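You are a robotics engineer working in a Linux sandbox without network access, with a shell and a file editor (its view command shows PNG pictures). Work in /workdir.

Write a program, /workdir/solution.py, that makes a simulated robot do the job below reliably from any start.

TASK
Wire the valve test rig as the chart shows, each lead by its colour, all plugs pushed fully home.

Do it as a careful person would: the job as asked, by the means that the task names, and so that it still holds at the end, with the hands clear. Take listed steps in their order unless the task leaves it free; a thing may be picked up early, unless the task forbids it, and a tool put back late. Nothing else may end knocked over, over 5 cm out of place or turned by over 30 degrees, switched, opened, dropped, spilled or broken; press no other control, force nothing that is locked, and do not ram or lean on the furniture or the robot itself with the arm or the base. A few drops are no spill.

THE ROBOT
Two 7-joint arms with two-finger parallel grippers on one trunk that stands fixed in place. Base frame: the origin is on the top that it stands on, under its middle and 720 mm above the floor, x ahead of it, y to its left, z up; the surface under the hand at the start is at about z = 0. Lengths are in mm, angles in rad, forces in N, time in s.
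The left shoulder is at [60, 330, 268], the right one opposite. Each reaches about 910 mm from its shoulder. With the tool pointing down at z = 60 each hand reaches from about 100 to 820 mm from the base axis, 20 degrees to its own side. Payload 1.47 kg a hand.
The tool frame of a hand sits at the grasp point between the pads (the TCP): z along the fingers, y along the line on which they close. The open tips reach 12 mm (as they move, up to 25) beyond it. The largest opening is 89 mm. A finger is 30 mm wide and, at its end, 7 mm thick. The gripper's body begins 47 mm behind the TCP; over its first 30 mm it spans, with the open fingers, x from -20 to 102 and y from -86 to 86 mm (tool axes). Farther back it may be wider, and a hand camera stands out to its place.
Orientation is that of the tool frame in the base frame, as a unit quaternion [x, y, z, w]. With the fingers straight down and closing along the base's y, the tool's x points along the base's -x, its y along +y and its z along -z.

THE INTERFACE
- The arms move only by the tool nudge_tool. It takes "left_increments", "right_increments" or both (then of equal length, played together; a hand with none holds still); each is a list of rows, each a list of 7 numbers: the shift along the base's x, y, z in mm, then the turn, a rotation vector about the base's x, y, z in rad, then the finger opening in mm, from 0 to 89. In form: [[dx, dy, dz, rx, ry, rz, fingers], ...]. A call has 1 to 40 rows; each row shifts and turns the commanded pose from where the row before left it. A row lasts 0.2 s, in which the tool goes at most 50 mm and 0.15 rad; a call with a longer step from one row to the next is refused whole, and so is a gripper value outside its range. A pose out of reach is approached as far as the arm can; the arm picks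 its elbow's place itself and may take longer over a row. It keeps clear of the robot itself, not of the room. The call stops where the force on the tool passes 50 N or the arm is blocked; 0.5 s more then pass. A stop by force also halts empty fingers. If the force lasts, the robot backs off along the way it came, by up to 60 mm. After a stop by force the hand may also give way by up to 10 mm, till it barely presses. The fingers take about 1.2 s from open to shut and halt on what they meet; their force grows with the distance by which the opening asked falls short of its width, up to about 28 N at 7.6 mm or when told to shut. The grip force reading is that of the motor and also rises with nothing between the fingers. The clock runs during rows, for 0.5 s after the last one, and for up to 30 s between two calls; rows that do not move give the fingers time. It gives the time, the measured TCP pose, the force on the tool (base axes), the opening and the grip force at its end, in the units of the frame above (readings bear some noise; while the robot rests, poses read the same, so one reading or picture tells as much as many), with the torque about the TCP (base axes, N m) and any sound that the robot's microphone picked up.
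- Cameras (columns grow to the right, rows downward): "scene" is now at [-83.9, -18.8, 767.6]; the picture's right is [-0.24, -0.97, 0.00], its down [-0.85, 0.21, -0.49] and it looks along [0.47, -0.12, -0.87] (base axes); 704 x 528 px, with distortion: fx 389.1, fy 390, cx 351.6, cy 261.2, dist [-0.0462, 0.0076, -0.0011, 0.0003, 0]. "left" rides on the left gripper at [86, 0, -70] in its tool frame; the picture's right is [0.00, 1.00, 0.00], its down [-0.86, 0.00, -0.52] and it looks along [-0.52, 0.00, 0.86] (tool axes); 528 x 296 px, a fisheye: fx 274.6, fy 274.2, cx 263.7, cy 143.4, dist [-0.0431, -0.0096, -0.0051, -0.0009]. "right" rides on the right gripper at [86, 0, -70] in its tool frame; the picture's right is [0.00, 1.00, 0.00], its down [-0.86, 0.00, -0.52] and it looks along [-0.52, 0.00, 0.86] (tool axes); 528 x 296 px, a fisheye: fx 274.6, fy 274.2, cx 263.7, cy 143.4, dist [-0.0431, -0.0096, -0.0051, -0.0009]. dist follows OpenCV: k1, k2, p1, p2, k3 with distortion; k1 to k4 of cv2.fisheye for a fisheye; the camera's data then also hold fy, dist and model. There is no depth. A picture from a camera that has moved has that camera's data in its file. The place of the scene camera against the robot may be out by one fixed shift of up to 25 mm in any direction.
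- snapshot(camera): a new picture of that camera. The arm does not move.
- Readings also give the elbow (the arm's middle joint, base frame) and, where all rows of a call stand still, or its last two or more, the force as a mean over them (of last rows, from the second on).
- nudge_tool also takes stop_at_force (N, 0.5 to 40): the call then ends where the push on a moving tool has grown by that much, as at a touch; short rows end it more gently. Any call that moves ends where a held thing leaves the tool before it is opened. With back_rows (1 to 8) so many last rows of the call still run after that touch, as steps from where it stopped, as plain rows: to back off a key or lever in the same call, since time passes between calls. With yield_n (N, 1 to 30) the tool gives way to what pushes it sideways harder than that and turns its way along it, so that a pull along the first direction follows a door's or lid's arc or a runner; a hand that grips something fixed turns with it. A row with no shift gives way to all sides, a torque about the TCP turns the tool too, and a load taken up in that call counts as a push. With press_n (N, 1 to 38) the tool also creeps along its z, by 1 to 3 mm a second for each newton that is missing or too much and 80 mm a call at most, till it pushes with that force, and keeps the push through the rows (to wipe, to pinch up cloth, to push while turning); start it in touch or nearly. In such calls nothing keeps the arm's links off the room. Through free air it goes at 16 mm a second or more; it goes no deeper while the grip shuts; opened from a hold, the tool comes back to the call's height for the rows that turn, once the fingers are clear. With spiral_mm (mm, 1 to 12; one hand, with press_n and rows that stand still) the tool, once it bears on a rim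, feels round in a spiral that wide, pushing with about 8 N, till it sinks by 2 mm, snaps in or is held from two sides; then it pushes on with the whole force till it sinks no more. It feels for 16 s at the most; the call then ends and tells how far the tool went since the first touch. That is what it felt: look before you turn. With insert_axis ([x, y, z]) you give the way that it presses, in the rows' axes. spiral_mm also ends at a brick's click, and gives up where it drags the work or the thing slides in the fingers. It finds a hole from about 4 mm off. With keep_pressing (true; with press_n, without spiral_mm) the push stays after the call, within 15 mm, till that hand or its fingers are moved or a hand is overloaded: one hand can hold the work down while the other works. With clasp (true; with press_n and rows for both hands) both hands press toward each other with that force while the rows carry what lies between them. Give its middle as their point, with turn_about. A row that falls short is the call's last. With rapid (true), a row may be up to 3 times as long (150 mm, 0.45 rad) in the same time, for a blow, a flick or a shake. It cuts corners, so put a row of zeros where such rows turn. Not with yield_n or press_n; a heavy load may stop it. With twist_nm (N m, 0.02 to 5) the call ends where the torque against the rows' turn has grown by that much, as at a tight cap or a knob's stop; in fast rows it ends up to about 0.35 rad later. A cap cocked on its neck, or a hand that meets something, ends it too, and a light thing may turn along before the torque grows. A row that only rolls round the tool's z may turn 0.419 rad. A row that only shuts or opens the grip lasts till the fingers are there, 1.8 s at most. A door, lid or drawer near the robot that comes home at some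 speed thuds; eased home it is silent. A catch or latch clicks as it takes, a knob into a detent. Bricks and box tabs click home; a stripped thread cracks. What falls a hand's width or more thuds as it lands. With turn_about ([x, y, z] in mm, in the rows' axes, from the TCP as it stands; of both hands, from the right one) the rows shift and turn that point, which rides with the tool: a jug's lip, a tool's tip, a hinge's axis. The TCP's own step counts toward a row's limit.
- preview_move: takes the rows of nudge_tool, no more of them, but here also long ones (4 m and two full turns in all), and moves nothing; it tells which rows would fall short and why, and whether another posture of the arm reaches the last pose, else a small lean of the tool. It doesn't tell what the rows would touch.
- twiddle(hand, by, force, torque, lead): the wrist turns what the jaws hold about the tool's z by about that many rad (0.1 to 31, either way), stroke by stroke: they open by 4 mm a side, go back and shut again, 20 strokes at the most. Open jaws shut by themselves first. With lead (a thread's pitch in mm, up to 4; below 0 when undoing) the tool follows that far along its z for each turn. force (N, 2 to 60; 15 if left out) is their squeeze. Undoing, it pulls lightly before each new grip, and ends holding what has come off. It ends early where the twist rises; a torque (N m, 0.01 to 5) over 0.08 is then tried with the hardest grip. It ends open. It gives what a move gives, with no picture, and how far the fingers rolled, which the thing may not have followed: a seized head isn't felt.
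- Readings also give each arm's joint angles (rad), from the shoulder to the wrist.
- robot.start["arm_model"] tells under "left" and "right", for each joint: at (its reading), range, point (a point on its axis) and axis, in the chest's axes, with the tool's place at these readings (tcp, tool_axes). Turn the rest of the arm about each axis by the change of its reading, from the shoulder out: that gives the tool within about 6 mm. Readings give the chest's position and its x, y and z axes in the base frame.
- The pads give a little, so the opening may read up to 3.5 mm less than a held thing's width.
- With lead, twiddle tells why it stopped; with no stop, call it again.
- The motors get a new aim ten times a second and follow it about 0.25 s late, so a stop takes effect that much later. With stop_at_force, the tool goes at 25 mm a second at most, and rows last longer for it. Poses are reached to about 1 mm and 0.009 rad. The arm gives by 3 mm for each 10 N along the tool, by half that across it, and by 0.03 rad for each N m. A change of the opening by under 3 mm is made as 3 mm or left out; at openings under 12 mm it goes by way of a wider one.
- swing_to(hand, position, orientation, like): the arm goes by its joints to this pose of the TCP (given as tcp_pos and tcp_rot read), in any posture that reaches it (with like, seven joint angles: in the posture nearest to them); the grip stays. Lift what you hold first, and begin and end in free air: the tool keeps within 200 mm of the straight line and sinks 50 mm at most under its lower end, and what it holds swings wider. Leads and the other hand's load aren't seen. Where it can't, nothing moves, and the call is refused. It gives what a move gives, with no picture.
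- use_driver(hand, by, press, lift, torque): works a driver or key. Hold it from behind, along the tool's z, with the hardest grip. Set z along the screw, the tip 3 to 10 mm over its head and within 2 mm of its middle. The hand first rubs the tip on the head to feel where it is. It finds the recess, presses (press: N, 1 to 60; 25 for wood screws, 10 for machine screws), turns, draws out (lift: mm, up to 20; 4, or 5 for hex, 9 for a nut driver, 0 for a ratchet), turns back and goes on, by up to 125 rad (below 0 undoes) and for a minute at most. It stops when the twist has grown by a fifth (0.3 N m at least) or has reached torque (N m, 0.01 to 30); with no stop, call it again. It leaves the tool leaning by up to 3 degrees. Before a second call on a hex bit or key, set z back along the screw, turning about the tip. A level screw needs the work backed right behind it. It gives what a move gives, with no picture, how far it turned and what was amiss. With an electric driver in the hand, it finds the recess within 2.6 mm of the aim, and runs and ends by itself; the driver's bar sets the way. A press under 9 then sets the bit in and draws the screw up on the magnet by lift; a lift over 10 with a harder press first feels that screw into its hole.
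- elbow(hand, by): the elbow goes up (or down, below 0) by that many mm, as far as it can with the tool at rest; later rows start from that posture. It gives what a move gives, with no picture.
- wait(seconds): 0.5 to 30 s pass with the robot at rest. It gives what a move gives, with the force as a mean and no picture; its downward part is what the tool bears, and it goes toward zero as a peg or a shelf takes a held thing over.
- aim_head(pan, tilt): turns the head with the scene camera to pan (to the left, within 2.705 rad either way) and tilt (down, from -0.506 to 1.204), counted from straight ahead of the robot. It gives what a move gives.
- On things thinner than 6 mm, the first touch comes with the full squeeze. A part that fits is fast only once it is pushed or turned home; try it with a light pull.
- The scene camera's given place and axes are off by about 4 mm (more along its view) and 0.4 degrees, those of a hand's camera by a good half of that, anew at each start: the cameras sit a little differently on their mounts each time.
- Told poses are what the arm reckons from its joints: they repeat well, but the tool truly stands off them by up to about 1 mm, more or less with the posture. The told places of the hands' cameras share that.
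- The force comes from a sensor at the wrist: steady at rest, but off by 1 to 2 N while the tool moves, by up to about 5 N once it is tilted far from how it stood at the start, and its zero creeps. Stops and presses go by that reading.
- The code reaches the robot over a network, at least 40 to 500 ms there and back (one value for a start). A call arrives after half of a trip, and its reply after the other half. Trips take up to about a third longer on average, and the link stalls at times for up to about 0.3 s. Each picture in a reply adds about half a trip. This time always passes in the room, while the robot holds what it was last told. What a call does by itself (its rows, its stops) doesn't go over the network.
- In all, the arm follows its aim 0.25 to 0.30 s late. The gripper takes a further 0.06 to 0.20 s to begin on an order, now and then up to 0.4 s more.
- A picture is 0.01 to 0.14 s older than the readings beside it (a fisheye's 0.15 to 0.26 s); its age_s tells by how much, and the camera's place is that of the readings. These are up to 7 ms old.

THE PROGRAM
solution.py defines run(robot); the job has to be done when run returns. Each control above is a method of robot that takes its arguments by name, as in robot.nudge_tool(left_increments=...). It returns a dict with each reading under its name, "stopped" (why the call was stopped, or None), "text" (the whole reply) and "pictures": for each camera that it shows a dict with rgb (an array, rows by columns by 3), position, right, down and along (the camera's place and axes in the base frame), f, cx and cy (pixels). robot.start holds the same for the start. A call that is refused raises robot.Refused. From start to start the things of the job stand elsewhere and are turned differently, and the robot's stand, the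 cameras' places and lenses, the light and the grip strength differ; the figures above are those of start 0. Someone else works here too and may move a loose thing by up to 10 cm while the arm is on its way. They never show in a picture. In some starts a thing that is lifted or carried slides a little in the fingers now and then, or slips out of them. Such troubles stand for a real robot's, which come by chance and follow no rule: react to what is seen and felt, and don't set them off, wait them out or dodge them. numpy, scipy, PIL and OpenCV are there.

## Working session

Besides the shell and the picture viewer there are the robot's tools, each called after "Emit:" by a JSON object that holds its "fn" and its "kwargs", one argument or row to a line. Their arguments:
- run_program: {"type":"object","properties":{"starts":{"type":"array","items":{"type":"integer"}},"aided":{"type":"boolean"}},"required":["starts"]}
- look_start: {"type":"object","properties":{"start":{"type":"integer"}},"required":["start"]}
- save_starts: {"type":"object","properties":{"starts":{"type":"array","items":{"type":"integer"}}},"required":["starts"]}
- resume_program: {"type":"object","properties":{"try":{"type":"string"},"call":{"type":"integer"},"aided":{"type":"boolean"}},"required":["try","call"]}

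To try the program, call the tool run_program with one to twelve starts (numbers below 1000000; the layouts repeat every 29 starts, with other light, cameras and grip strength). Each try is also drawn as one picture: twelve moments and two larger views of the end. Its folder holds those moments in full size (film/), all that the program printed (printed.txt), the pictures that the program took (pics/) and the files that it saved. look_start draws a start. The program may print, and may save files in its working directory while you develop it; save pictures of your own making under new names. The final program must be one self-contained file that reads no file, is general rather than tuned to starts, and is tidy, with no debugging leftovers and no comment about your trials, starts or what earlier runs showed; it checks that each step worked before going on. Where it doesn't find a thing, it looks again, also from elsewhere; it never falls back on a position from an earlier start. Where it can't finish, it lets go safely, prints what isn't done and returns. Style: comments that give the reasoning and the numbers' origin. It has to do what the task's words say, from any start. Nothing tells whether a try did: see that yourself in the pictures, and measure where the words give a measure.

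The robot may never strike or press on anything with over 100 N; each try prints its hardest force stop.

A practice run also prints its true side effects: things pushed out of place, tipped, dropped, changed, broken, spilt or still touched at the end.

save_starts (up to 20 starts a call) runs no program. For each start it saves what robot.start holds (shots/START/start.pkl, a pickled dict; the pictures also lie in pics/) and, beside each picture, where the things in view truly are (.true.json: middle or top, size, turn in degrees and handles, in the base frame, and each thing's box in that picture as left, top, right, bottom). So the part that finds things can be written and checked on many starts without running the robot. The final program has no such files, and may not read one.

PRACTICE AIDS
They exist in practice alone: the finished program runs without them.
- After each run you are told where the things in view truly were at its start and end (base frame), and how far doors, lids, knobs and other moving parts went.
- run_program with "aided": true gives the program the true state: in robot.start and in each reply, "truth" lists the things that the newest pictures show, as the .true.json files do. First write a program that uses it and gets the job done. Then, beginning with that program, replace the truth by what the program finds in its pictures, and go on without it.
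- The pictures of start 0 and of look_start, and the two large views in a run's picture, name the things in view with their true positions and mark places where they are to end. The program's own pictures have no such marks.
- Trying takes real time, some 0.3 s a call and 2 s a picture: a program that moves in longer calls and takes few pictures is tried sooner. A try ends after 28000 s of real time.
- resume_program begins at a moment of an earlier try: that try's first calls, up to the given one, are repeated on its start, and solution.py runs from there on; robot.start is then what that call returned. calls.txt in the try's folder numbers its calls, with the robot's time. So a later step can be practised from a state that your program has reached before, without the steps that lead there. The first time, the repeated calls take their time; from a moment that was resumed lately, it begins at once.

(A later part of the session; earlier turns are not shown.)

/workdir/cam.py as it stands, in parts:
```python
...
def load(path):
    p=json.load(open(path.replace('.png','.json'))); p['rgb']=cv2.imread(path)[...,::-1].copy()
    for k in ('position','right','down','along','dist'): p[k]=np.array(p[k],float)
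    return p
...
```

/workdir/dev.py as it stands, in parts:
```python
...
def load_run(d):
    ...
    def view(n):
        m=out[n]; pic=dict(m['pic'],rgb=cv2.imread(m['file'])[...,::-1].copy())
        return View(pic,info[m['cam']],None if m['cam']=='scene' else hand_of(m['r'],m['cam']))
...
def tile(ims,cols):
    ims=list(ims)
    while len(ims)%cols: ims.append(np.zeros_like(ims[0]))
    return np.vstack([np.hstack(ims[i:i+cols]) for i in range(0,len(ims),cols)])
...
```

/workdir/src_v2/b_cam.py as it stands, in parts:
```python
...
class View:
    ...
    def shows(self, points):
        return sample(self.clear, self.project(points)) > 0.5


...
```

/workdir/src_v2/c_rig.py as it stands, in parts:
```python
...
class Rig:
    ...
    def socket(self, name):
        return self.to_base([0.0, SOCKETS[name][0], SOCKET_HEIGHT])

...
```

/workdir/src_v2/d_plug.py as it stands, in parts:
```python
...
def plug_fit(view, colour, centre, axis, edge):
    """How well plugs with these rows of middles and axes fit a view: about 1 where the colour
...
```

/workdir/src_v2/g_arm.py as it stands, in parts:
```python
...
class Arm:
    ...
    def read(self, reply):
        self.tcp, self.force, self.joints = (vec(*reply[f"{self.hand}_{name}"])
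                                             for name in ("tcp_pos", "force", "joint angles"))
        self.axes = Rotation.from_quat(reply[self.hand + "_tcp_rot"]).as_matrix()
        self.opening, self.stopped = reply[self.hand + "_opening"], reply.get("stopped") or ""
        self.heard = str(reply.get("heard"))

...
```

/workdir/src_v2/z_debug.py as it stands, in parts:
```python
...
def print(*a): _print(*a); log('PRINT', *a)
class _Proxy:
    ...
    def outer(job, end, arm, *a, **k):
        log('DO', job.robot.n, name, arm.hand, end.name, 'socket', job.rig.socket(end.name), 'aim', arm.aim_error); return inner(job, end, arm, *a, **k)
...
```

```bash
cd /workdir && python3 -c "
exec(open('dev.py').read())
T=pickle.load(open('leads29.pkl','rb'))
for s in range(29):
    o=[]
    for k,(a,b) in T[s].items():
        if a[0]>-68: o.append('%s(%.0f,%.0f)>(%.0f,%.0f)'%(k[:4],*a,*b))
        elif b[0]>-68 and abs(b[1])<400: o.append('%s outer(%.0f,%.0f)'%(k[:4],*b))
    print(s,len(T[s]),*o)
"
```

```text
0 6 HEAT(-58,110)>(-40,422)
1 6 HEAT outer(-65,392) TRIG(-49,-142)>(3,-451)
2 6 HEAT(-63,64)>(-44,377) TRIG(-37,-140)>(26,-447)
3 6 HEAT(-46,83)>(-76,395) TRIG(-58,-110)>(-51,-423)
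4 6
5 6 TRIG(-65,-117)>(-144,-419)
6 6 HEAT(-63,66)>(-49,379) TRIG(-39,-112)>(4,-422)
7 6 HEAT(-53,31)>(-41,344)
8 6 HEAT(-67,134)>(-32,445) LIGH outer(-47,317) TRIG(-36,-80)>(-47,-393)
9 6 HEAT(-38,137)>(-5,448) TRIG(-28,-83)>(-30,-396)
10 6 HEAT(-37,131)>(-37,444)
11 6 HEAT(-34,93)>(-47,406) TRIG(-50,-130)>(23,-435)
12 6 HEAT(-38,122)>(-9,434)
13 6 HEAT(-53,127)>(-28,439) LIGH(-39,41)>(-85,351)
14 6 LIGH outer(-40,387)
15 6 TRIG(-61,-66)>(-49,-379)
16 6 HEAT(-30,74)>(-35,387) TRIG(-64,-6)>(-35,-317)
17 6 HEAT outer(-54,365) TRIG(-38,-144)>(5,-454)
18 6 HEAT(-56,137)>(29,438) LIGH outer(-40,381) TRIG outer(-43,-376)
19 6 HEAT(-31,-19)>(-33,294)
20 6 HEAT(-37,110)>(-15,422) TRIG outer(-51,-380)
21 6 HEAT(-36,25)>(-47,338)
22 6 HEAT(-31,48)>(-52,360) LIGH(-43,166)>(-48,477)
23 6 TRIG(-40,-97)>(-45,-410)
24 6 HEAT(-48,131)>(-56,436) TRIG(-47,1)>(-40,-312)
25 6 HEAT(-66,117)>(-57,430)
26 6 HEAT outer(-40,361) TRIG outer(-61,-356)
27 6 HEAT outer(-61,378)
28 6 HEAT(-38,39)>(-77,350) TRIG(-53,-138)>(-35,-451)
```

```bash
cd /workdir && cat > t34.py <<'E'
exec(open('dev.py').read())
import collections
S=collections.defaultdict(list)
for s in (0,4,9,16):
    d=f'runs/018_start{s}'; rig,M,view=load_run(d); ST=pickle.load(open(d+'/meta.pkl','rb'))['states']
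    for n in [n for n in ST if n<830 and M.get(n+1,{}).get('cam')=='scene'][1::2]:
        V=[view(n+k) for k in (1,2,3)]
        for e in ST[n]['ends']:
            c=e['colour']; outs=np.arange(-4,13,1.); ctr=rig.socket(e['name'])-(14+outs)[:,None]*rig.inward
            F=[plug_fit(v,c,ctr,np.tile(rig.inward,(len(ctr),1)),2.3) for v in V if v.shows(ctr).all()]
            f=np.mean(F,0); S[c,e['seated']].append((f.max(),outs[f.argmax()],len(F),f[4]))
for k in sorted(S):
    A=np.array(S[k]); print(k,len(A),'fit',np.percentile(A[:,0],[0,5,50,95,100]),'out',np.percentile(A[:,1],[0,5,50,95,100]),'at0',np.percentile(A[:,3],[0,5,50,95,100]))
E
python3 t34.py
```

```text
('black', False) 100 fit [0.03 0.05 0.11 0.19 0.2 ] out [-4. -4. -1.  2.  3.] at0 [0.01 0.03 0.09 0.17 0.18]
('black', True) 56 fit [0.21 0.25 0.57 0.65 0.65] out [-3. -3. -1.  2.  9.] at0 [0.2  0.24 0.55 0.63 0.65]
('red', False) 84 fit [0.06 0.07 0.16 0.2  0.21] out [-4. -4. -4. -4. -4.] at0 [0.01 0.01 0.11 0.15 0.17]
('red', True) 72 fit [0.33 0.36 0.46 0.57 0.58] out [-3.   -2.45  0.    3.    4.  ] at0 [0.3  0.33 0.43 0.56 0.57]
('teal', False) 49 fit [0.02 0.06 0.16 0.23 0.24] out [-4. -4. -2.  1. 12.] at0 [0.01 0.06 0.14 0.18 0.2 ]
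('teal', True) 29 fit [0.53 0.53 0.6  0.72 0.73] out [-2.  -1.6  0.   1.   1. ] at0 [0.48 0.5  0.6  0.71 0.72]
('yellow', False) 58 fit [0.07 0.08 0.15 0.18 0.19] out [-4. -4. -4. -3. -3.] at0 [0.04 0.04 0.11 0.14 0.15]
('yellow', True) 20 fit [0.45 0.46 0.51 0.6  0.63] out [-3.   -2.05 -1.    3.    3.  ] at0 [0.44 0.44 0.49 0.58 0.63]
```

```bash
cd /workdir && ls -la && wc -l src/*.py src_v2/*.py *.py && cat mk.sh && cat src/a_base.py
```

```text
total 332
drwxr-xr-x 10 agent agent  4096 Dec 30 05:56 .
drwxr-xr-x 22 root  root   4096 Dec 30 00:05 ..
-rwxr-xr-x  1 agent agent   263 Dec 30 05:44 blk.sh
-rw-r--r--  1 agent agent  1836 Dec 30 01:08 cam.py
-rw-r--r--  1 agent agent  5254 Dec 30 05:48 dev.py
-rw-r--r--  1 agent agent  2622 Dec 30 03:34 f1.txt
-rw-r--r--  1 agent agent  2722 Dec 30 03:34 f2.txt
-rw-r--r--  1 agent agent  7285 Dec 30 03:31 fake.py
-rw-r--r--  1 agent agent  1279 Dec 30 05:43 ins.py
-rw-r--r--  1 agent agent  2897 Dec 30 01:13 kin.py
-rw-r--r--  1 agent agent 14016 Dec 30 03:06 layouts.pkl
-rw-r--r--  1 agent agent 17044 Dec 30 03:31 leads29.pkl
-rw-r--r--  1 agent agent   381 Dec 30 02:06 m1.py
-rwxr-xr-x  1 agent agent   225 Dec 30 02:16 mk.sh
-rw-r--r--  1 agent agent   750 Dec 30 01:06 mont.py
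drwxr-xr-x  2 agent agent  4096 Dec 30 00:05 pics
-rw-r--r--  1 agent agent   687 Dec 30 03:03 prof.py
-rw-r--r--  1 agent agent  1242 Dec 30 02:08 rigs12.pkl
drwxr-xr-x 34 agent agent  4096 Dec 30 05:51 runs
drwxr-xr-x 42 agent agent  4096 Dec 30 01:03 shots
-rw-r--r--  1 agent agent 68421 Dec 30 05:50 solution.py
drwxr-xr-x  2 agent agent  4096 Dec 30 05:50 src
drwxr-xr-x  2 agent agent  4096 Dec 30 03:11 src_v1
drwxr-xr-x  2 agent agent  4096 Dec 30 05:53 src_v2
drwxr-xr-x  3 agent agent  4096 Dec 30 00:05 start0
-rw-r--r--  1 agent agent  1132 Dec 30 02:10 t10.py
-rw-r--r--  1 agent agent  1035 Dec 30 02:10 t11.py
-rw-r--r--  1 agent agent   582 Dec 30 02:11 t12.py
-rw-r--r--  1 agent agent  1176 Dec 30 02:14 t13.py
-rw-r--r--  1 agent agent  1222 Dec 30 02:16 t14.py
-rw-r--r--  1 agent agent  1218 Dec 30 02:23 t14b.py
-rw-r--r--  1 agent agent  1230 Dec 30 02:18 t15.py
-rw-r--r--  1 agent agent   535 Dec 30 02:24 t16.py
-rw-r--r--  1 agent agent   621 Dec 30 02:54 t17.py
-rw-r--r--  1 agent agent   931 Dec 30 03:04 t18.py
-rw-r--r--  1 agent agent   846 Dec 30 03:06 t19.py
-rw-r--r--  1 agent agent   703 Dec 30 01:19 t2.py
-rw-r--r--  1 agent agent  1143 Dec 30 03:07 t20.py
-rw-r--r--  1 agent agent  1532 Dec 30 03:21 t21.py
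-rw-r--r--  1 agent agent  1066 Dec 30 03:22 t22.py
-rw-r--r--  1 agent agent  1082 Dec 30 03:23 t23.py
-rw-r--r--  1 agent agent  1248 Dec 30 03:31 t24.py
-rw-r--r--  1 agent agent   947 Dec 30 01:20 t3.py
-rw-r--r--  1 agent agent  1076 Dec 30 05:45 t30.py
-rw-r--r--  1 agent agent   279 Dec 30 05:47 t31.py
-rw-r--r--  1 agent agent   781 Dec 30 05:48 t32.py
-rw-r--r--  1 agent agent   800 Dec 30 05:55 t33.py
-rw-r--r--  1 agent agent   851 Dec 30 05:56 t34.py
-rw-r--r--  1 agent agent   612 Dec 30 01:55 t4.py
-rw-r--r--  1 agent agent   621 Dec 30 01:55 t5.py
-rw-r--r--  1 agent agent  1602 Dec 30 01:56 t6.py
-rw-r--r--  1 agent agent   408 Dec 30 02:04 t7.py
-rw-r--r--  1 agent agent   557 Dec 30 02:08 t8.py
-rw-r--r--  1 agent agent   668 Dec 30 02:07 t9.py
-rw-r--r--  1 agent agent  2950 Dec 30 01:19 t_ba.py
-rw-r--r--  1 agent agent  3124 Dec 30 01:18 t_cal.py
drwxr-xr-x  2 agent agent  4096 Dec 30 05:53 v
-rw-r--r--  1 agent agent   608 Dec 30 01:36 zoom.py
   123 src/a_base.py
   174 src/b_cam.py
   110 src/c_rig.py
   143 src/d_plug.py
   123 src/e_plan.py
   129 src/f_leads.py
    90 src/g_arm.py
   500 src/h_job.py
    30 src/x_collect.py
    71 src/x_exp1.py
    27 src/x_exp2.py
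    37 src/x_exp3.py
    26 src/x_exp4.py
     9 src/x_mast.py
    10 src/x_probe.py
    69 src/z_debug.py
   123 src_v2/a_base.py
   174 src_v2/b_cam.py
   110 src_v2/c_rig.py
   143 src_v2/d_plug.py
   104 src_v2/e_plan.py
   129 src_v2/f_leads.py
    90 src_v2/g_arm.py
   500 src_v2/h_job.py
    30 src_v2/x_collect.py
    71 src_v2/x_exp1.py
    27 src_v2/x_exp2.py
    37 src_v2/x_exp3.py
    26 src_v2/x_exp4.py
     9 src_v2/x_mast.py
    10 src_v2/x_probe.py
    69 src_v2/z_debug.py
    40 cam.py
    76 dev.py
   119 fake.py
    23 ins.py
    64 kin.py
     7 m1.py
    15 mont.py
    13 prof.py
  1399 solution.py
    19 t10.py
    20 t11.py
     8 t12.py
    16 t13.py
    17 t14.py
    17 t14b.py
     9 t15.py
     8 t16.py
     9 t17.py
    20 t18.py
    13 t19.py
    13 t2.py
    19 t20.py
    24 t21.py
    18 t22.py
    16 t23.py
    17 t24.py
    12 t3.py
    20 t30.py
     4 t31.py
     8 t32.py
    11 t33.py
    13 t34.py
     9 t4.py
     7 t5.py
    22 t6.py
     6 t7.py
    11 t8.py
    15 t9.py
    55 t_ba.py
    56 t_cal.py
    10 zoom.py
  5601 total
#!/bin/bash
cd /workdir; if [ "$1" = final ]; then cat src/[a-w]_*.py > solution.py; else cat src/[a-w]_*.py src/z_debug.py > solution.py; fi
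python3 -c "import ast;ast.parse(open('solution.py').read())" && wc -l solution.py
from functools import cached_property, lru_cache
from itertools import permutations

import cv2
import numpy as np
from scipy import ndimage, optimize, sparse
from scipy.sparse import csgraph
from scipy.spatial.distance import cdist
from scipy.spatial.transform import Rotation

HANDS = ("left", "right")
SIDE = {"left": 1.0, "right": -1.0}
X, Y, Z = np.eye(3)


def vec(*values):
    return np.array(values, float)


def unit(v):
    return v / np.linalg.norm(v, axis=-1, keepdims=True)


def wrap(angle):
    return (angle + np.pi) % (2 * np.pi) - np.pi


def turn(axis, angle):
    """Rotation matrix about a unit axis; a stack of them for an array of angles."""
    return Rotation.from_rotvec(np.multiply.outer(angle, axis)).as_matrix()


def heading(yaw):
    return vec(np.cos(yaw), np.sin(yaw), 0.0)


def box_distance(points, boxes):
    """Distance to the nearest of several boxes, each given by its low and high corner."""
    gaps = (points[..., k, None] - np.clip(points[..., k, None], *boxes[:, :, k].T) for k in range(3))
    return np.sqrt(sum(gap ** 2 for gap in gaps).min(-1))


def behind_boxes(points, eye, boxes):
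    """Whether any box stands between the eye and each point."""
    share = (boxes - points[:, None, None]) / (eye - points + 1e-9)[:, None, None]
    return (np.maximum(share.min(2).max(2), 0) < np.minimum(share.max(2).min(2), 1)).any(1)


def segment_distance(points, a, b):
    along = np.clip(((points - a) * (b - a)).sum(-1) / (((b - a) ** 2).sum(-1) + 1e-9), 0, 1)
    return np.linalg.norm(points - a - along[..., None] * (b - a), axis=-1)


def tool_axes(yaw, tilt, roll=0.0):
    """Tool frame for a plug that points along yaw: the fingers close across it and lean
    forward by tilt, the camera is behind it, and roll leans the hand about the plug."""
    return turn(Z, yaw) @ turn(X, roll) @ turn(Y, -tilt) @ np.diag([-1.0, 1.0, -1.0])


# ---------------------------------------------------------------------------- kinematics

# Link offsets with all joints at zero, read off robot.start["arm_model"]. The joints turn
# about z, y, z, y, z, y, z; on the left arm the z joints count the other way.
UPPER_ARM = vec(52.5, 0.0, 293.0)
FOREARM = vec(-77.5, 0.0, 342.5)
WRIST_TO_TCP = vec(-76.0, 0.0, 246.9)
JOINT_LOW = vec(-3.054, -2.024, -3.054, -0.052, -3.054, -1.658, -3.054)
JOINT_HIGH = vec(3.054, 2.059, 3.054, 3.159, 3.054, 3.106, 3.054)


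def shoulder(hand):
    return vec(60.0, 330.0 * SIDE[hand], 268.0)


def forward(hand, joints):
    """Elbow, wrist, TCP and tool axes for rows of seven joint angles."""
    q = np.atleast_2d(joints) * np.where(np.arange(7) % 2, 1.0, -SIDE[hand])
    frame = turn(Z, q[:, 0]) @ turn(Y, q[:, 1]) @ turn(Z, q[:, 2])
    elbow = shoulder(hand) + frame @ UPPER_ARM
    frame = frame @ turn(Y, q[:, 3])
    wrist = elbow + frame @ FOREARM
    frame = frame @ turn(Z, q[:, 4]) @ turn(Y, q[:, 5])
    return elbow, wrist, wrist + frame @ WRIST_TO_TCP, frame @ turn(Z, q[:, 6] + np.pi)


def postures(hand, tcp, axes, step=0.05):
    """All postures that reach a pose, sampled over the last joint. That joint fixes the wrist
    point, the wrist's distance fixes the elbow's bend, and the arm then swivels about the
    shoulder-wrist line until the axes of joints 5 and 6 are square."""
    sign = -SIDE[hand]
    q7 = np.arange(-2.95, 2.951, step)
    frame6 = axes @ turn(Z, -np.pi - sign * q7)
    line = tcp - frame6 @ WRIST_TO_TCP - shoulder(hand)
    a, b = np.linalg.norm(UPPER_ARM), np.linalg.norm(FOREARM)
    cos_bend = ((line ** 2).sum(1) - a * a - b * b) / (2 * a * b)
    q4 = (np.arccos(np.clip(cos_bend, -1, 1)) + np.arctan2(UPPER_ARM[0], UPPER_ARM[2])
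          - np.arctan2(FOREARM[0], FOREARM[2]))
    bend = turn(Y, q4)
    along, local = unit(line), unit(UPPER_ARM + bend @ FOREARM)
    normal = np.cross(local, Y)
    axis5, axis6 = bend[:, :, 2], frame6[:, :, 1]
    lengthwise = (axis6 * along).sum(1)
    e1 = unit(axis6 - lengthwise[:, None] * along)
    cos_swivel = (-(axis5 * local).sum(1) * lengthwise
                  / ((axis5 * normal).sum(1) * (axis6 * e1).sum(1)))
    solvable = (abs(cos_bend) < 1) & (abs(cos_swivel) < 1)
    sin_swivel = np.sqrt(np.clip(1 - cos_swivel ** 2, 0, 1))
    found = []
    for way in (1, -1):
        n = cos_swivel[:, None] * e1 + way * sin_swivel[:, None] * np.cross(along, e1)
        frame3 = (np.stack([along, np.cross(n, along), n], 2)
                  @ np.stack([local, np.broadcast_to(Y, local.shape), normal], 1))
        rest = (frame3 @ bend).transpose(0, 2, 1) @ frame6
        for lean in (1, -1):
            q = np.stack([sign * np.arctan2(lean * frame3[:, 1, 2], lean * frame3[:, 0, 2]),
                          lean * np.arccos(np.clip(frame3[:, 2, 2], -1, 1)),
                          sign * np.arctan2(lean * frame3[:, 2, 1], -lean * frame3[:, 2, 0]),
                          q4,
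                          sign * np.arctan2(-rest[:, 0, 1], rest[:, 1, 1]),
                          np.arctan2(-rest[:, 2, 0], rest[:, 2, 2]),
                          q7], 1)
            found.append(q[solvable & ((q > JOINT_LOW + 0.04) & (q < JOINT_HIGH - 0.04)).all(1)])
    return np.concatenate(found)
```

```bash
cd /workdir && cat src/b_cam.py src/c_rig.py
```

```text
# ------------------------------------------------------------------------------- pictures

def sample(image, pixels):
    """Bilinear values of an image at an array of (column, row) pairs."""
    flat = pixels.reshape(-1, 2).astype(np.float32)
    grid = np.resize(flat, (len(flat) // 1024 + 1, 1024, 2))      # remap limits both sides
    values = cv2.remap(image, grid, None, cv2.INTER_LINEAR, borderMode=cv2.BORDER_REPLICATE)
    return values.reshape((-1,) + image.shape[2:])[:len(flat)].reshape(
        pixels.shape[:-1] + image.shape[2:])


def ramp(value, none, full):
    return np.clip((value - none) / (full - none), 0, 1)


def grid(*ranges):
    """All combinations of the ranges' values, one to a row."""
    return np.stack(np.meshgrid(*ranges, indexing="ij"), -1).reshape(-1, len(ranges)).astype(float)


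def climb(score, start, steps, rounds=4):
    """Local maximum of a vectorised score, by ever finer grids of five values to an axis."""
    best, offsets = np.array(start, float), grid(*[np.arange(-2, 3)] * len(steps)) * steps
    for _ in range(rounds):
        values = score(best + offsets)
        best, offsets = best + offsets[values.argmax()], offsets / 2
    return best, values.max()


class View:
    """A picture with its camera. mount is a shift that corrects the camera's told place, in
    its own axes; hand is (TCP, tool axes, opening) if it rides on a gripper."""

    def __init__(self, picture, mount=(0, 0, 0), hand=None):
        self.picture, self.hand = picture, hand
        self.axes = np.array([picture["right"], picture["down"], picture["along"]], float).T
        self.position = picture["position"] + self.axes @ mount

    def project(self, points):
        x, y, z = np.moveaxis((points - self.position) @ self.axes, -1, 0)
        lens, k = self.picture, self.picture["dist"]
        r = np.maximum(np.hypot(x, y), 1e-9)
        angle = np.minimum(np.arctan2(r, z), 1.25)
        if lens["model"] == "fisheye":
            t = angle * angle
            scale = angle * (1 + t * (k[0] + t * (k[1] + t * (k[2] + t * k[3])))) / r
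        else:
            t = np.tan(angle) ** 2
            scale = np.sqrt(t) * (1 + t * (k[0] + t * k[1])) / r
        return np.stack([lens["cx"] + lens["f"] * x * scale,
                         lens["cy"] + lens["fy"] * y * scale], -1)

    def pixel_size(self, points):
        return np.linalg.norm(points - self.position, axis=-1) / self.picture["f"]

    @cached_property
    def clear(self):
        """1 where the picture shows the room: inside its edge and not behind the own fingers."""
        rows, columns = np.shape(self.picture["rgb"])[:2]
        mask = np.zeros((rows, columns), np.uint8)
        mask[1:-1, 1:-1] = 1
        if self.hand is not None:
            # The fisheye's image circle ends at 0.96 of its focal length.
            v, u = np.mgrid[:rows, :columns]
            mask[np.hypot(u - self.picture["cx"], v - self.picture["cy"])
                 > 0.94 * self.picture["f"]] = 0
            tcp, axes, opening = self.hand
            tip = finger_tip(opening)
            for side in (1, -1):
                # Fingertip, finger and knuckle: reach outward, and ends behind the tip.
                for wide, near, far in ((8.5, -0.5, 20), (14.5, 13, 50), (33, 48, 62), (52, 60, 85)):
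                    corners = grid((-15.5, 0, 15.5), (-0.3, wide), (tip - near, tip - far))
                    corners = (corners + Y * opening / 2) * (1, side, 1)
                    outline = np.round(self.project(tcp + corners @ axes.T)).astype(np.int32)
                    cv2.fillConvexPoly(mask, cv2.convexHull(outline), 0)
        return mask.astype(np.float32)

    @cached_property
    def paint(self):
        """How much each pixel has of each lead's colour, and of the bare mat. Colours are log
        ratios to the green mat, which cancels light and cast: red/green is +1.5 on red, -0.6 on
        teal and +0.33 on anything grey, blue/green is -1.3 on yellow. Each ramp passes one half
        where the lead covers half a pixel."""
        rgb = cv2.GaussianBlur(np.asarray(self.picture["rgb"], np.float32), (0, 0), 0.7) + 4
        r, g, b = np.moveaxis(rgb, -1, 0)
        green = (g > 1.18 * r) & (g > 1.08 * b) & (g > 30)
        if green.sum() < 200:
            green = g > 0
        u, v = (np.log(c / g) - np.median(np.log(c / g)[green]) for c in (r, b))
        mat = ramp(np.hypot(u, v), 0.16, 0.08)
        # The mat's brightness nearby tells a black lead from a shadow.
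        light = ((cv2.GaussianBlur(g * mat, (0, 0), 9) + 0.01 * np.median(g[green]))
                 / (cv2.GaussianBlur(mat, (0, 0), 9) + 0.01))
        bright, grey = g / light, np.minimum(ramp(u, 0.62, 0.42), ramp(v, -0.15, -0.03))
        maps = {"red": np.minimum(ramp(u, 0.42, 0.86), ramp(v, -0.6, -0.3)),
                "teal": np.minimum(ramp(u, -0.1, -0.38), ramp(v, -0.08, 0.04)),
                "yellow": ramp(bright * (1 - np.exp(v)), 0.2, 0.75) * ramp(u, 0.1, 0.3),
                "black": np.minimum.reduce([ramp(bright, 0.88, 0.52), ramp(u, 0.0, 0.13), grey]),
                "metal": np.minimum.reduce([ramp(bright, 0.6, 0.85), ramp(u, 0.05, 0.17), grey]),
                "mat": mat}
        if self.hand is not None:       # from close by, a black plug has a stripe of highlight
            stripe = np.minimum(ndimage.grey_closing(maps["black"], (1, 17)), ramp(u, 0.05, 0.17))
            maps["black"] = np.maximum(maps["black"], stripe * grey)
        # A cable seen from afar is too thin to reach its full colour; a black one is known by
        # being dark and away from the others.
        cyan = (b - r) / light
        cables = {"red cable": np.minimum(ramp(u, 0.42, 0.62), ramp(v, -0.3, -0.15)),
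                  "teal cable": ramp(cyan - np.median(cyan[green]), 0.06, 0.16) * ramp(u, 0, -0.1),
                  "yellow cable": ramp(v, -0.2, -0.45) * ramp(u, 0.1, 0.25)}
        coloured = ndimage.maximum_filter(np.maximum.reduce(list(cables.values())), 5)
        maps.update(cables, **{"black cable": ramp(bright, 0.88, 0.7) * ramp(coloured, 0.8, 0.4)})
        return {name: (shade * self.clear).astype(np.float32) for name, shade in maps.items()}

    def shade(self, colour, points):
        return sample(self.paint[colour], self.project(points))

    def shows(self, points):
        return sample(self.clear, self.project(points)) > 0.5


def finger_tip(opening):
    """How far the fingertips stand beyond the TCP: they swing on links 55 mm long."""
    return np.sqrt(55.0 ** 2 - (opening / 2 - 9.0) ** 2) - 30.0


def calibrate_mount(views):
    """The correction of a hand camera's place that fits the outline of its own open fingers.
    The brightest of several pictures gives the dark fingers a light ground all round."""
    tcp, axes, opening = views[-1].hand
    picture, half = views[-1].picture, opening / 2
    bright = np.max([np.asarray(view.picture["rgb"], np.float32)[..., 1] for view in views], 0)
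    # Straight edges of a finger in the tool frame: from, to, outward, number of points.
    edges = (((15, half + 2, 10.8), (15, half + 5.5, 10.8), Z, 6),
             ((15, half + 7.15, 10), (15, half + 7.15, -1), Y, 10),
             ((15, half + 8.1, -8), (15, half + 8.1, -21), Y, 10),
             ((11, half, 11.47), (-11, half, 11.47), Z, 14),
             ((-14.95, half, 6), (-14.95, half, -15), -X, 14))
    points, outward, along = np.moveaxis(np.array(
        [np.array([point, out, unit(np.subtract(b, a))]) * (1, side, 1) @ axes.T
         for side in (1, -1) for a, b, out, count in edges for point in np.linspace(a, b, count)]),
        1, 0)
    points = points + tcp
    told = View(picture)
    pixels = told.project(points)
    normal = unit(told.project(points + 0.1 * along) - pixels)[:, ::-1] * (1, -1)
    normal *= np.sign((normal * (told.project(points + 0.1 * outward) - pixels)).sum(1))[:, None]

    # Coarse: the shift in the picture and along the view with dark inside and light outside.
    shifts, logs, best = grid(np.arange(-20, 21), np.arange(-20, 21)), np.log(bright + 15), -np.inf
    for depth in np.arange(-9, 9.1, 1.5):
        at = View(picture, depth * Z).project(points) + shifts[:, None]
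        inside = sample(logs, at - 2 * normal)
        fit = (np.minimum(sample(logs, at + 2 * normal) - inside, 0.7) - inside).mean(1)
        if fit.max() > best:
            best, pixels = fit.max(), at[fit.argmax()]
            mount = np.r_[-0.4 * shifts[fit.argmax()], depth]     # 0.4 mm to a pixel

    # Fine: each edge to a fraction of a pixel, weighed against the told place's accuracy.
    across = np.arange(-4, 4.01, 0.25)
    for _ in range(3):
        profile = sample(bright, pixels[:, None] + across[:, None] * normal[:, None])
        dark, light = profile[:, :5].mean(1), profile[:, -5:].mean(1)
        share = np.clip((profile - dark[:, None]) / np.maximum(light - dark, 1)[:, None], -0.1, 1.1)
        edge = pixels + (4.125 - 0.25 * share.sum(1))[:, None] * normal

        def misfit(guess):
            off = ((View(picture, guess).project(points) - edge) * normal).sum(1)
            return np.r_[off * (light - dark > 25) / 0.5, guess / 3]

        mount = optimize.least_squares(misfit, mount, loss="soft_l1").x
        pixels = View(picture, mount).project(points)
    return mount


# ------------------------------------------------------------------------------- the rig

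# Sockets as (place along the rig from the controller's middle, to the left; lead colour).
SOCKETS = {
    "LIGHT POWER": (315.0, "teal"), "VALVE A DRIVE": (227.5, "black"),
    "VALVE A HEAT": (182.5, "red"), "HEAT A": (112.5, "red"), "LIGHT": (67.5, "teal"),
    "DRIVE A": (22.5, "black"), "HEAT B": (-22.5, "red"), "DRIVE B": (-67.5, "black"),
    "TRIGGER": (-112.5, "yellow"), "VALVE B HEAT": (-182.5, "red"),
    "VALVE B DRIVE": (-227.5, "black"), "CAMERA TRIGGER": (-315.0, "yellow"),
}
# The chart: controller socket, and the unit's port that its lead goes to.
CHART = (("DRIVE A", "VALVE A DRIVE"), ("DRIVE B", "VALVE B DRIVE"), ("HEAT A", "VALVE A HEAT"),
         ("HEAT B", "VALVE B HEAT"), ("LIGHT", "LIGHT POWER"), ("TRIGGER", "CAMERA TRIGGER"))
SOCKET_HEIGHT, DISC_RADIUS = 40.0, 11.0

# Fixed things as boxes (low corner, high corner) in the rig's frame.
FIXTURES = np.array([
    [[-13, -385, 0], [110, 385, 6]],         # base plate
    [[0, 280, 0], [60, 350, 88]],            # light
    [[0, 158, 0], [60, 252, 122]],           # valve A
    [[22, 168, 0], [50, 240, 190]],          # its syringe and knob
    [[0, -137, 0], [100, 137, 103]],         # controller
    [[0, -252, 0], [60, -158, 122]],         # valve B
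    [[22, -242, 0], [50, -170, 190]],        # its syringe and knob
    [[0, -350, 0], [60, -280, 130]],         # camera
    [[110, -215, 0], [300, 215, 500]],       # chart
    [[290, -900, 0], [900, 900, 2000]],      # wall behind
    [[-900, -900, 0], [900, -595, 2000]],    # wall on the right
    [[-300, 640, 0], [300, 1200, 60]],       # work on the next bench
    [[-60, 740, 0], [300, 1200, 400]],       # its chart
], float)
# The scene camera's mast in the base frame: foot, bracket and post.
MAST = np.array([[[-55, -52, 0], [52, 52, 85]], [[-130, -30, 80], [76, 30, 120]],
                 [[-130, -25, 120], [5, 25, 900]]], float)


class Rig:
    """The rig's frame: origin on the table under the middle of the controller's face,
    x into the sockets."""

    def __init__(self, x, y, yaw=0.0):
        self.origin, self.yaw, self.axes = vec(x, y, 0.0), yaw, turn(Z, yaw)
        self.inward = self.axes[:, 0]
        self.boxes = FIXTURES       # the seated plugs join these

    def to_base(self, points):
        return self.origin + np.asarray(points, float) @ self.axes.T

    def from_base(self, points):
        return (points - self.origin) @ self.axes

    def socket(self, name):
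        return self.to_base([0.0, SOCKETS[name][0], SOCKET_HEIGHT])

    def gap(self, points):
        """Distance from points to the nearest fixed thing."""
        return np.minimum(box_distance(self.from_base(points), self.boxes), box_distance(points, MAST))

    def in_sight(self, view, points):
        """False where a fixed thing stands before a point."""
        return ~(behind_boxes(points, view.position, MAST[:2])
                 | behind_boxes(self.from_base(points), self.from_base(view.position), self.boxes))


def disc_contrast(view, places, edge):
    """For rows of (x, y, z, yaw) of the rig: the summed contrast of the eight coloured socket
    discs, between rings that run edge mm inside and outside their rims."""
    angle = np.arange(12) * np.pi / 6
    ring = np.multiply.outer([DISC_RADIUS - edge, DISC_RADIUS + edge],
                             [np.cos(angle), np.sin(angle)]).transpose(1, 0, 2)
    x, y, z, yaw = places.T[:, :, None, None]
    total = 0
    for offset, colour in SOCKETS.values():
        if colour != "black":
            along = offset + ring[0]
            points = np.stack([x - along * np.sin(yaw), y + along * np.cos(yaw),
                               z + SOCKET_HEIGHT + ring[1]], -1)
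            shade = view.shade(colour, points).mean(-1)
            total = total + shade[:, 0] - shade[:, 1]
    return total


def find_rig(views, near=None):
    """The rig that fits the socket discs in these views best, or None if few of them fit."""
    def fit(edge):
        return lambda places: sum(disc_contrast(view, np.insert(places, 2, 0, 1), edge)
                                  for view in views)

    if near is None:
        places = grid(np.arange(300, 520, 5), np.arange(-340, 260, 5), [0])
    else:
        places = grid(*[np.arange(-45, 46, 3)] * 2, [0]) + np.r_[near.origin[:2], near.yaw]
    best, score = climb(fit(4), places[fit(4)(places).argmax()], (2, 2, 0.015), 2)
    if score < 1.8:
        return None
    return Rig(*climb(fit(1.5), best, (1, 1, 0.006))[0])


def scene_mount(picture, rig):
    """The shift of the scene camera's place that puts the socket discs where the rig is."""
    view = View(picture)

    def fit(edge):
        return lambda places: disc_contrast(view, np.insert(places, 3, rig.yaw, 1), edge)

    places = rig.origin + grid(*[np.arange(-36, 37, 4)] * 3)
    seen = climb(fit(2.5), places[fit(4)(places).argmax()], (2, 2, 2), 3)[0]
    return (rig.origin - seen) @ view.axes
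```

```bash
cd /workdir && cat src/d_plug.py src/e_plan.py
```

```text
# ------------------------------------------------------------------------------ the plugs

# A plug is a black cone, a round body and a pin; its place is the middle of the body.
CONE, BODY = 10.0, 28.0
RADIUS = {"red": 7.0, "teal": 7.0, "yellow": 7.0, "black": 8.0}
PIN = {"red": 10.0, "teal": 14.0, "yellow": 14.0, "black": 30.0}
CABLE_RADIUS = 3.0
OPEN, SHUT = 24.0, 0.0      # at OPEN the fingers fit between sockets 45 mm apart


class Piece:
    """A round part of a lead that the fingers can take, opened to its own opening."""

    def __init__(self, colour, centre, axis, fit=1.0):
        self.colour, self.centre, self.axis, self.fit = colour, centre, axis, fit
        self.yaw = np.arctan2(axis[1], axis[0])

    def covered(self, view, along, aside):
        """On how many points of a grid beside the piece a close view shows some lead."""
        points = self.centre * (1, 1, 0) + grid(along, aside, [CABLE_RADIUS]) @ turn(Z, self.yaw).T
        return (np.max([view.shade(colour, points) for colour in RADIUS], 0) > 0.6).sum()


class Plug(Piece):
    opening = OPEN

    @property
    def radius(self):
        return RADIUS[self.colour]

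    @property
    def tail(self):
        """Where the cable begins."""
        return self.centre - (BODY / 2 + CONE) * self.axis

    def find_again(self, view, reach):
        """The same plug in a close view, or None."""
        shifts = np.arange(-reach, reach + 1, 3)
        near = [seen for seen in find_plugs(view, self.colour, self.centre + grid(shifts, shifts, [0]))
                if seen.axis @ self.axis > 0.8]
        return max(near, default=None,
                   key=lambda seen: seen.fit - np.linalg.norm(seen.centre - self.centre) / 100)

    def hemmed_in(self, view):
        """Whether a lead lies where a finger comes down, or across the pin."""
        finger, pin = np.arange(self.radius + 3.5, 18, 2), np.arange(4, BODY / 2 + PIN[self.colour], 2)
        return (self.covered(view, np.arange(-19, 4, 2), np.r_[-finger, finger]) > 4
                or all(self.covered(view, pin, side * finger[:2]) > 1 for side in (1, -1)))


class Stretch(Piece):
    """As much of a cable as the fingers are wide."""
    radius, opening = CABLE_RADIUS, 17.0

    def find_again(self, view, reach):
        """The same cable in a close view, or None: its colour in a line, and none beside it."""
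        def placed(aside, twist):
            across = np.cross(Z, self.axis)
            return self.centre + np.multiply.outer(aside, across), turn(Z, twist) @ self.axis

        def fit(places):
            centre, axis = placed(*places.T)
            line = centre[:, None] + np.arange(-18, 11, 4)[:, None] * axis[:, None]
            shade = [view.shade(self.colour, line + aside * np.cross(Z, axis)[:, None]).mean(1)
                     for aside in (-4.5, -1.8, 1.8, 4.5)]
            return np.dot([-0.4, 0.5, 0.5, -0.4], shade) - abs(places[:, 0]) / 150

        places = grid(np.arange(-reach, reach + 1), np.arange(-0.5, 0.51, 0.1))
        best, score = climb(fit, places[fit(places).argmax()], (0.4, 0.04), 2)
        return Stretch(self.colour, *placed(*best)) if score > 0.4 else None

    def hemmed_in(self, view):
        return self.covered(view, np.arange(-17, 8, 2), (-14, -12, -10, 10, 12, 14)) > 6


def plug_fit(view, colour, centre, axis, edge):
    """How well plugs with these rows of middles and axes fit a view: about 1 where the colour
    fills the body's outline to edge mm from its rim and ends there, with the cable behind."""
    r, half = RADIUS[colour], BODY / 2
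    sight = unit(centre - view.position)
    across = np.cross(axis, sight)
    sine = np.maximum(np.linalg.norm(across, axis=-1, keepdims=True), 0.3)
    across, slant = across / sine, (axis * sight).sum(-1, keepdims=True) / sine

    def shade(along, aside, paint=colour):
        """Mean of a paint over points along the axis, on a line that runs aside of it."""
        along = np.broadcast_to(along, (len(centre), np.shape(along)[-1]))
        return view.shade(paint, (centre + aside * across)[:, None]
                          + along[..., None] * axis[:, None]).mean(1)

    def bulge(aside):
        """Seen at a slant, the body's upper side lies this much farther along the axis."""
        return slant * np.sqrt(r * r - aside * aside)

    span, shoulder_line = np.linspace(-1, 1, 5) * (half - edge / sine), r - 1.3
    inside = np.array([shade(span + bulge(t), t) for t in (edge - r, 0, r - edge)])
    beside = np.mean([shade([-11, -4, 4, 11], t) for t in (-r - edge, r + edge)], 0)
    beyond = np.mean([shade(vec(-1, 1) * (half + abs(bulge(t)) + edge / sine), t)
                      for t in (-shoulder_line, shoulder_line)], 0)
    fit = (inside.mean(0) + inside.min(0)) / 2 - 0.8 * beside - 0.4 * beyond
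    rear, front = (way * (half + np.maximum(way * bulge(0), 0)) for way in (-1, 1))
    cone = np.mean([shade(rear - vec(3, 6), t, "black") - shade(front + vec(3, 6), t, "black")
                    for t in (-2.5, 0, 2.5)], 0)
    cable = shade(-vec(28, 32, 36), 0, colour + " cable")
    pin = half + PIN[colour] * vec(0.35, 0.6, 0.85)
    pin = shade(pin, 0, "metal") - shade(-pin, 0, "metal")
    return 0.7 * fit + 0.1 * (cone + cable + pin)


def find_plugs(view, colour, spots):
    """The plugs of a colour that lie on the table at any of these spots, 3 mm apart."""
    def fit(edge):
        def score(places):
            x, y, yaw = places.T
            return plug_fit(view, colour, np.c_[x, y, 0 * x + RADIUS[colour]],
                            np.c_[np.cos(yaw), np.sin(yaw), 0 * x], edge)
        return score

    spots = spots * (1, 1, 0) + RADIUS[colour] * Z
    spots = spots[view.shade(colour, spots) > 0.5]
    yaws = np.arange(24) * np.pi / 12
    places = np.c_[np.repeat(spots[:, :2], len(yaws), 0), np.tile(yaws, len(spots))]
    scores = fit(2.6)(places) if len(places) else np.zeros(0)
    found = []
    while len(scores) and scores.max() > 0.3:
        place = places[scores.argmax()]
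        scores[np.linalg.norm(places[:, :2] - place[:2], axis=1) < 13] = 0
        edge = np.clip(1.3 * view.pixel_size(np.r_[place[:2], 0]), 1.0, 2.6)
        (x, y, yaw), score = climb(fit(edge), place, (1.2, 1.2, 0.1))
        found.append(Plug(colour, vec(x, y, RADIUS[colour]), heading(yaw), score))
    # A plug has some mat round it, and two fits to the same patch of the picture are one plug.
    kept = []
    for plug in sorted(found, key=lambda plug: -plug.fit):
        sight = unit(plug.centre - view.position)
        ring = plug.centre + 24 * turn(Z, yaws) @ X
        if plug.fit > 0.42 and view.shade("mat", ring).mean() > 0.15 and not any(
                segment_distance(*[np.cross(point - other.centre, sight) for point in
                                   (plug.centre, other.tail, other.centre + 20 * other.axis)]) < 11
                for other in kept):
            kept.append(plug)
    return kept


# -------------------------------------------------------------------- clearance and paths

# A pose is (x, y, z, yaw, tilt, roll) of the TCP. Along a route yaw is not wrapped, so that it
# also tells which way round the hand turns.

# The shut hand as balls in the tool frame: x, y, z, radius, and how far each moves along y
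# for a millimetre of opening.
HAND_BALLS = np.array(
    [[x, y * side, z, r, spread * side] for side in (1, -1) for x, y, z, r, spread in (
        (8, 0, 17, 8, 0.5), (-8, 0, 17, 8, 0.5), (8, 6, -5, 9, 0.5), (-8, 6, -5, 9, 0.5),  # fingers
        (0, 10, -26, 18, 0.5), (0, 39, -50, 19.5, 0.25), (0, 15, -55, 20, 0),              # links
        (0, 33, -80, 22, 0), (0, 16, -115, 38, 0), (-43, 12, -94, 16, 0))]                 # body
    + [[88, 0, -72, 24, 0], [50, 0, -85, 24, 0], [0, 0, -165, 48, 0]])           # camera, flange
ARM_RADII = vec(60, 60, 80, 62, 62, 60, 60, 75, 70, 55, 52, 66, 30)
COLUMN_RADIUS = 60.0
BODY_RADIUS = 78.0          # the robot itself stops the gripper's axis this far from a column


def column_gap(points, hands=HANDS):
    return np.min([segment_distance(points, shoulder(hand) * (1, 1, 0), shoulder(hand))
                   for hand in hands], 0) - COLUMN_RADIUS


def hand_gap(rig, pose, opening=OPEN):
    """Least distance from the hand to the fixtures, the mast and the arms' columns."""
    axes = tool_axes(*pose[3:])
    balls = pose[:3] + (HAND_BALLS[:, :3] + HAND_BALLS[:, 4:] * opening * Y) @ axes.T
    return min((np.minimum(rig.gap(balls), column_gap(balls)) - HAND_BALLS[:, 3]).min(),
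               column_gap(pose[:3] - 60 * axes[:, 2]) - BODY_RADIUS)


def arm_balls(hand, joints):
    """The middles of ARM_RADII's balls, from the shoulder to the hand's camera. Shoulder, elbow
    and forearm bulge along their joints' axes."""
    elbow, wrist, tcp, axes = forward(hand, joints)
    hinge = turn(Z, -SIDE[hand] * np.atleast_2d(joints)[:, 0]) @ Y
    across, near = unit(np.cross(elbow - shoulder(hand), wrist - elbow)), (2 * elbow + wrist) / 3
    on_hand = [tcp + axes @ point for point in (-247 * Z, -160 * Z, -60 * Z, vec(88, 0, -72))]
    return np.stack([shoulder(hand) + 75 * hinge, shoulder(hand) - 75 * hinge,
                     (shoulder(hand) + elbow) / 2, elbow + 80 * across, elbow - 80 * across,
                     near + 55 * across, near - 55 * across, (elbow + 2 * wrist) / 3, wrist]
                    + on_hand, 1)


def arm_gap(rig, hand, joints, other):
    """Least distance from an arm's links to the room and to the other arm, which stands at the
    joint angles other."""
    balls, other_hand = arm_balls(hand, joints), HANDS[hand == HANDS[0]]
    links = balls[:, 2:10]
    gap = np.minimum.reduce([rig.gap(links), links[..., 2] - 40, column_gap(links, [other_hand])])
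    apart = (cdist(balls.reshape(-1, 3), arm_balls(other_hand, other)[0]) - ARM_RADII).min(1)
    return np.minimum((gap - ARM_RADII[2:10]).min(1),
                      (apart.reshape(balls.shape[:2]) - ARM_RADII).min(1))


def joint_move_is_clear(rig, hand, a, b, other):
    """Whether the joints can go straight from a to b with the hand high above the leads."""
    joints = np.linspace(a, b, int(abs(b - a).max() / 0.1) + 2)
    balls = arm_balls(hand, joints)[:, 10:]
    room = np.minimum.reduce([rig.gap(balls), column_gap(balls) - 12, balls[..., 2] - 120])
    return (room - ARM_RADII[10:]).min() > 3 and arm_gap(rig, hand, joints, other).min() > 10


def steps(waypoints):
    """Poses along a route, close enough for a swing to keep to a straight line."""
    poses = [waypoints[0]]
    for a, b in zip(waypoints, waypoints[1:]):
        stride = 70 if min(a[2], b[2]) < 160 else 110
        count = int(max(np.linalg.norm((b - a)[:3]) / stride, abs(b - a)[3:].max() / 0.45)) + 1
        poses += list(np.linspace(a, b, count + 1)[1:])
    return poses


@lru_cache(4096)
def rate_postures(rig, hand, pose, other):
    """The usable postures for a pose, and their costs. Cheap is an upright elbow with room round
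    it, no joint near its end and a wrist that is not straight."""
    options = postures(hand, vec(*pose[:3]), tool_axes(*pose[3:]))
    options = options[(options[:, 3] < 3.06) & (abs(options[:, 5]) > 0.2)]
    margin = np.minimum(options - JOINT_LOW, JOINT_HIGH - options)
    margin[:, 3] *= 2           # the elbow works close to its end all over this table
    margin[:, 5] = np.minimum(margin[:, 5], abs(options[:, 5]))
    cost = (8 * (np.maximum(0.5 - margin, 0) ** 2).sum(1) + options ** 2 @ (0.1, 0, 0.1, 0, 0.05, 0, 0)
            + ((566 - forward(hand, options)[0][:, 2]) / 120) ** 2)
    options, cost = options[cost < 9], cost[cost < 9]
    gap = arm_gap(rig, hand, options, other) if len(options) else cost
    return options[gap > 10], (cost + 3 * np.maximum(1 - gap / 50, 0) ** 2)[gap > 10]


def plan_postures(rig, hand, poses, other, start=None, finish=None):
    """The cheapest chain of postures through closely spaced poses, with little joint travel, or
    None. It begins at the joint angles start, and ends where the joints can go straight on to
    finish, if these are given."""
    layers, links, total = [], [], 0.0
    for pose in poses:
        if start is not None and not layers:
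            options, cost = start[None], np.zeros(1)
        else:
            options, cost = rate_postures(rig, hand, tuple(pose), tuple(other))
        if layers and len(options):
            # With the upper arm upright, joints 1 and 3 trade against each other so fast that
            # the sampled postures lie wider apart.
            limit = 1.5 if len(layers[-1]) == 1 and abs(layers[-1][0, 1]) < 0.25 else 0.75
            way = total + np.where(cdist(options, layers[-1], "chebyshev") < limit,
                                   3 * cdist(options, layers[-1], "sqeuclidean"), np.inf)
            cost = cost + way.min(1)
            links.append(way.argmin(1))
        if not np.isfinite(cost).any():
            return None
        total = cost
        layers.append(options)
    if finish is not None:
        total = total + 0.1 * ((layers[-1] - finish) ** 2).sum(1)
    for index in np.argsort(total)[:np.isfinite(total).sum():3][:12]:
        if finish is None or joint_move_is_clear(rig, hand, layers[-1][index], finish, other):
            chain = [layers[-1][index]]
            for options, link in zip(layers[-2::-1], links[::-1]):
                index = link[index]
                chain.append(options[index])
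            return chain[::-1]
    return None
```

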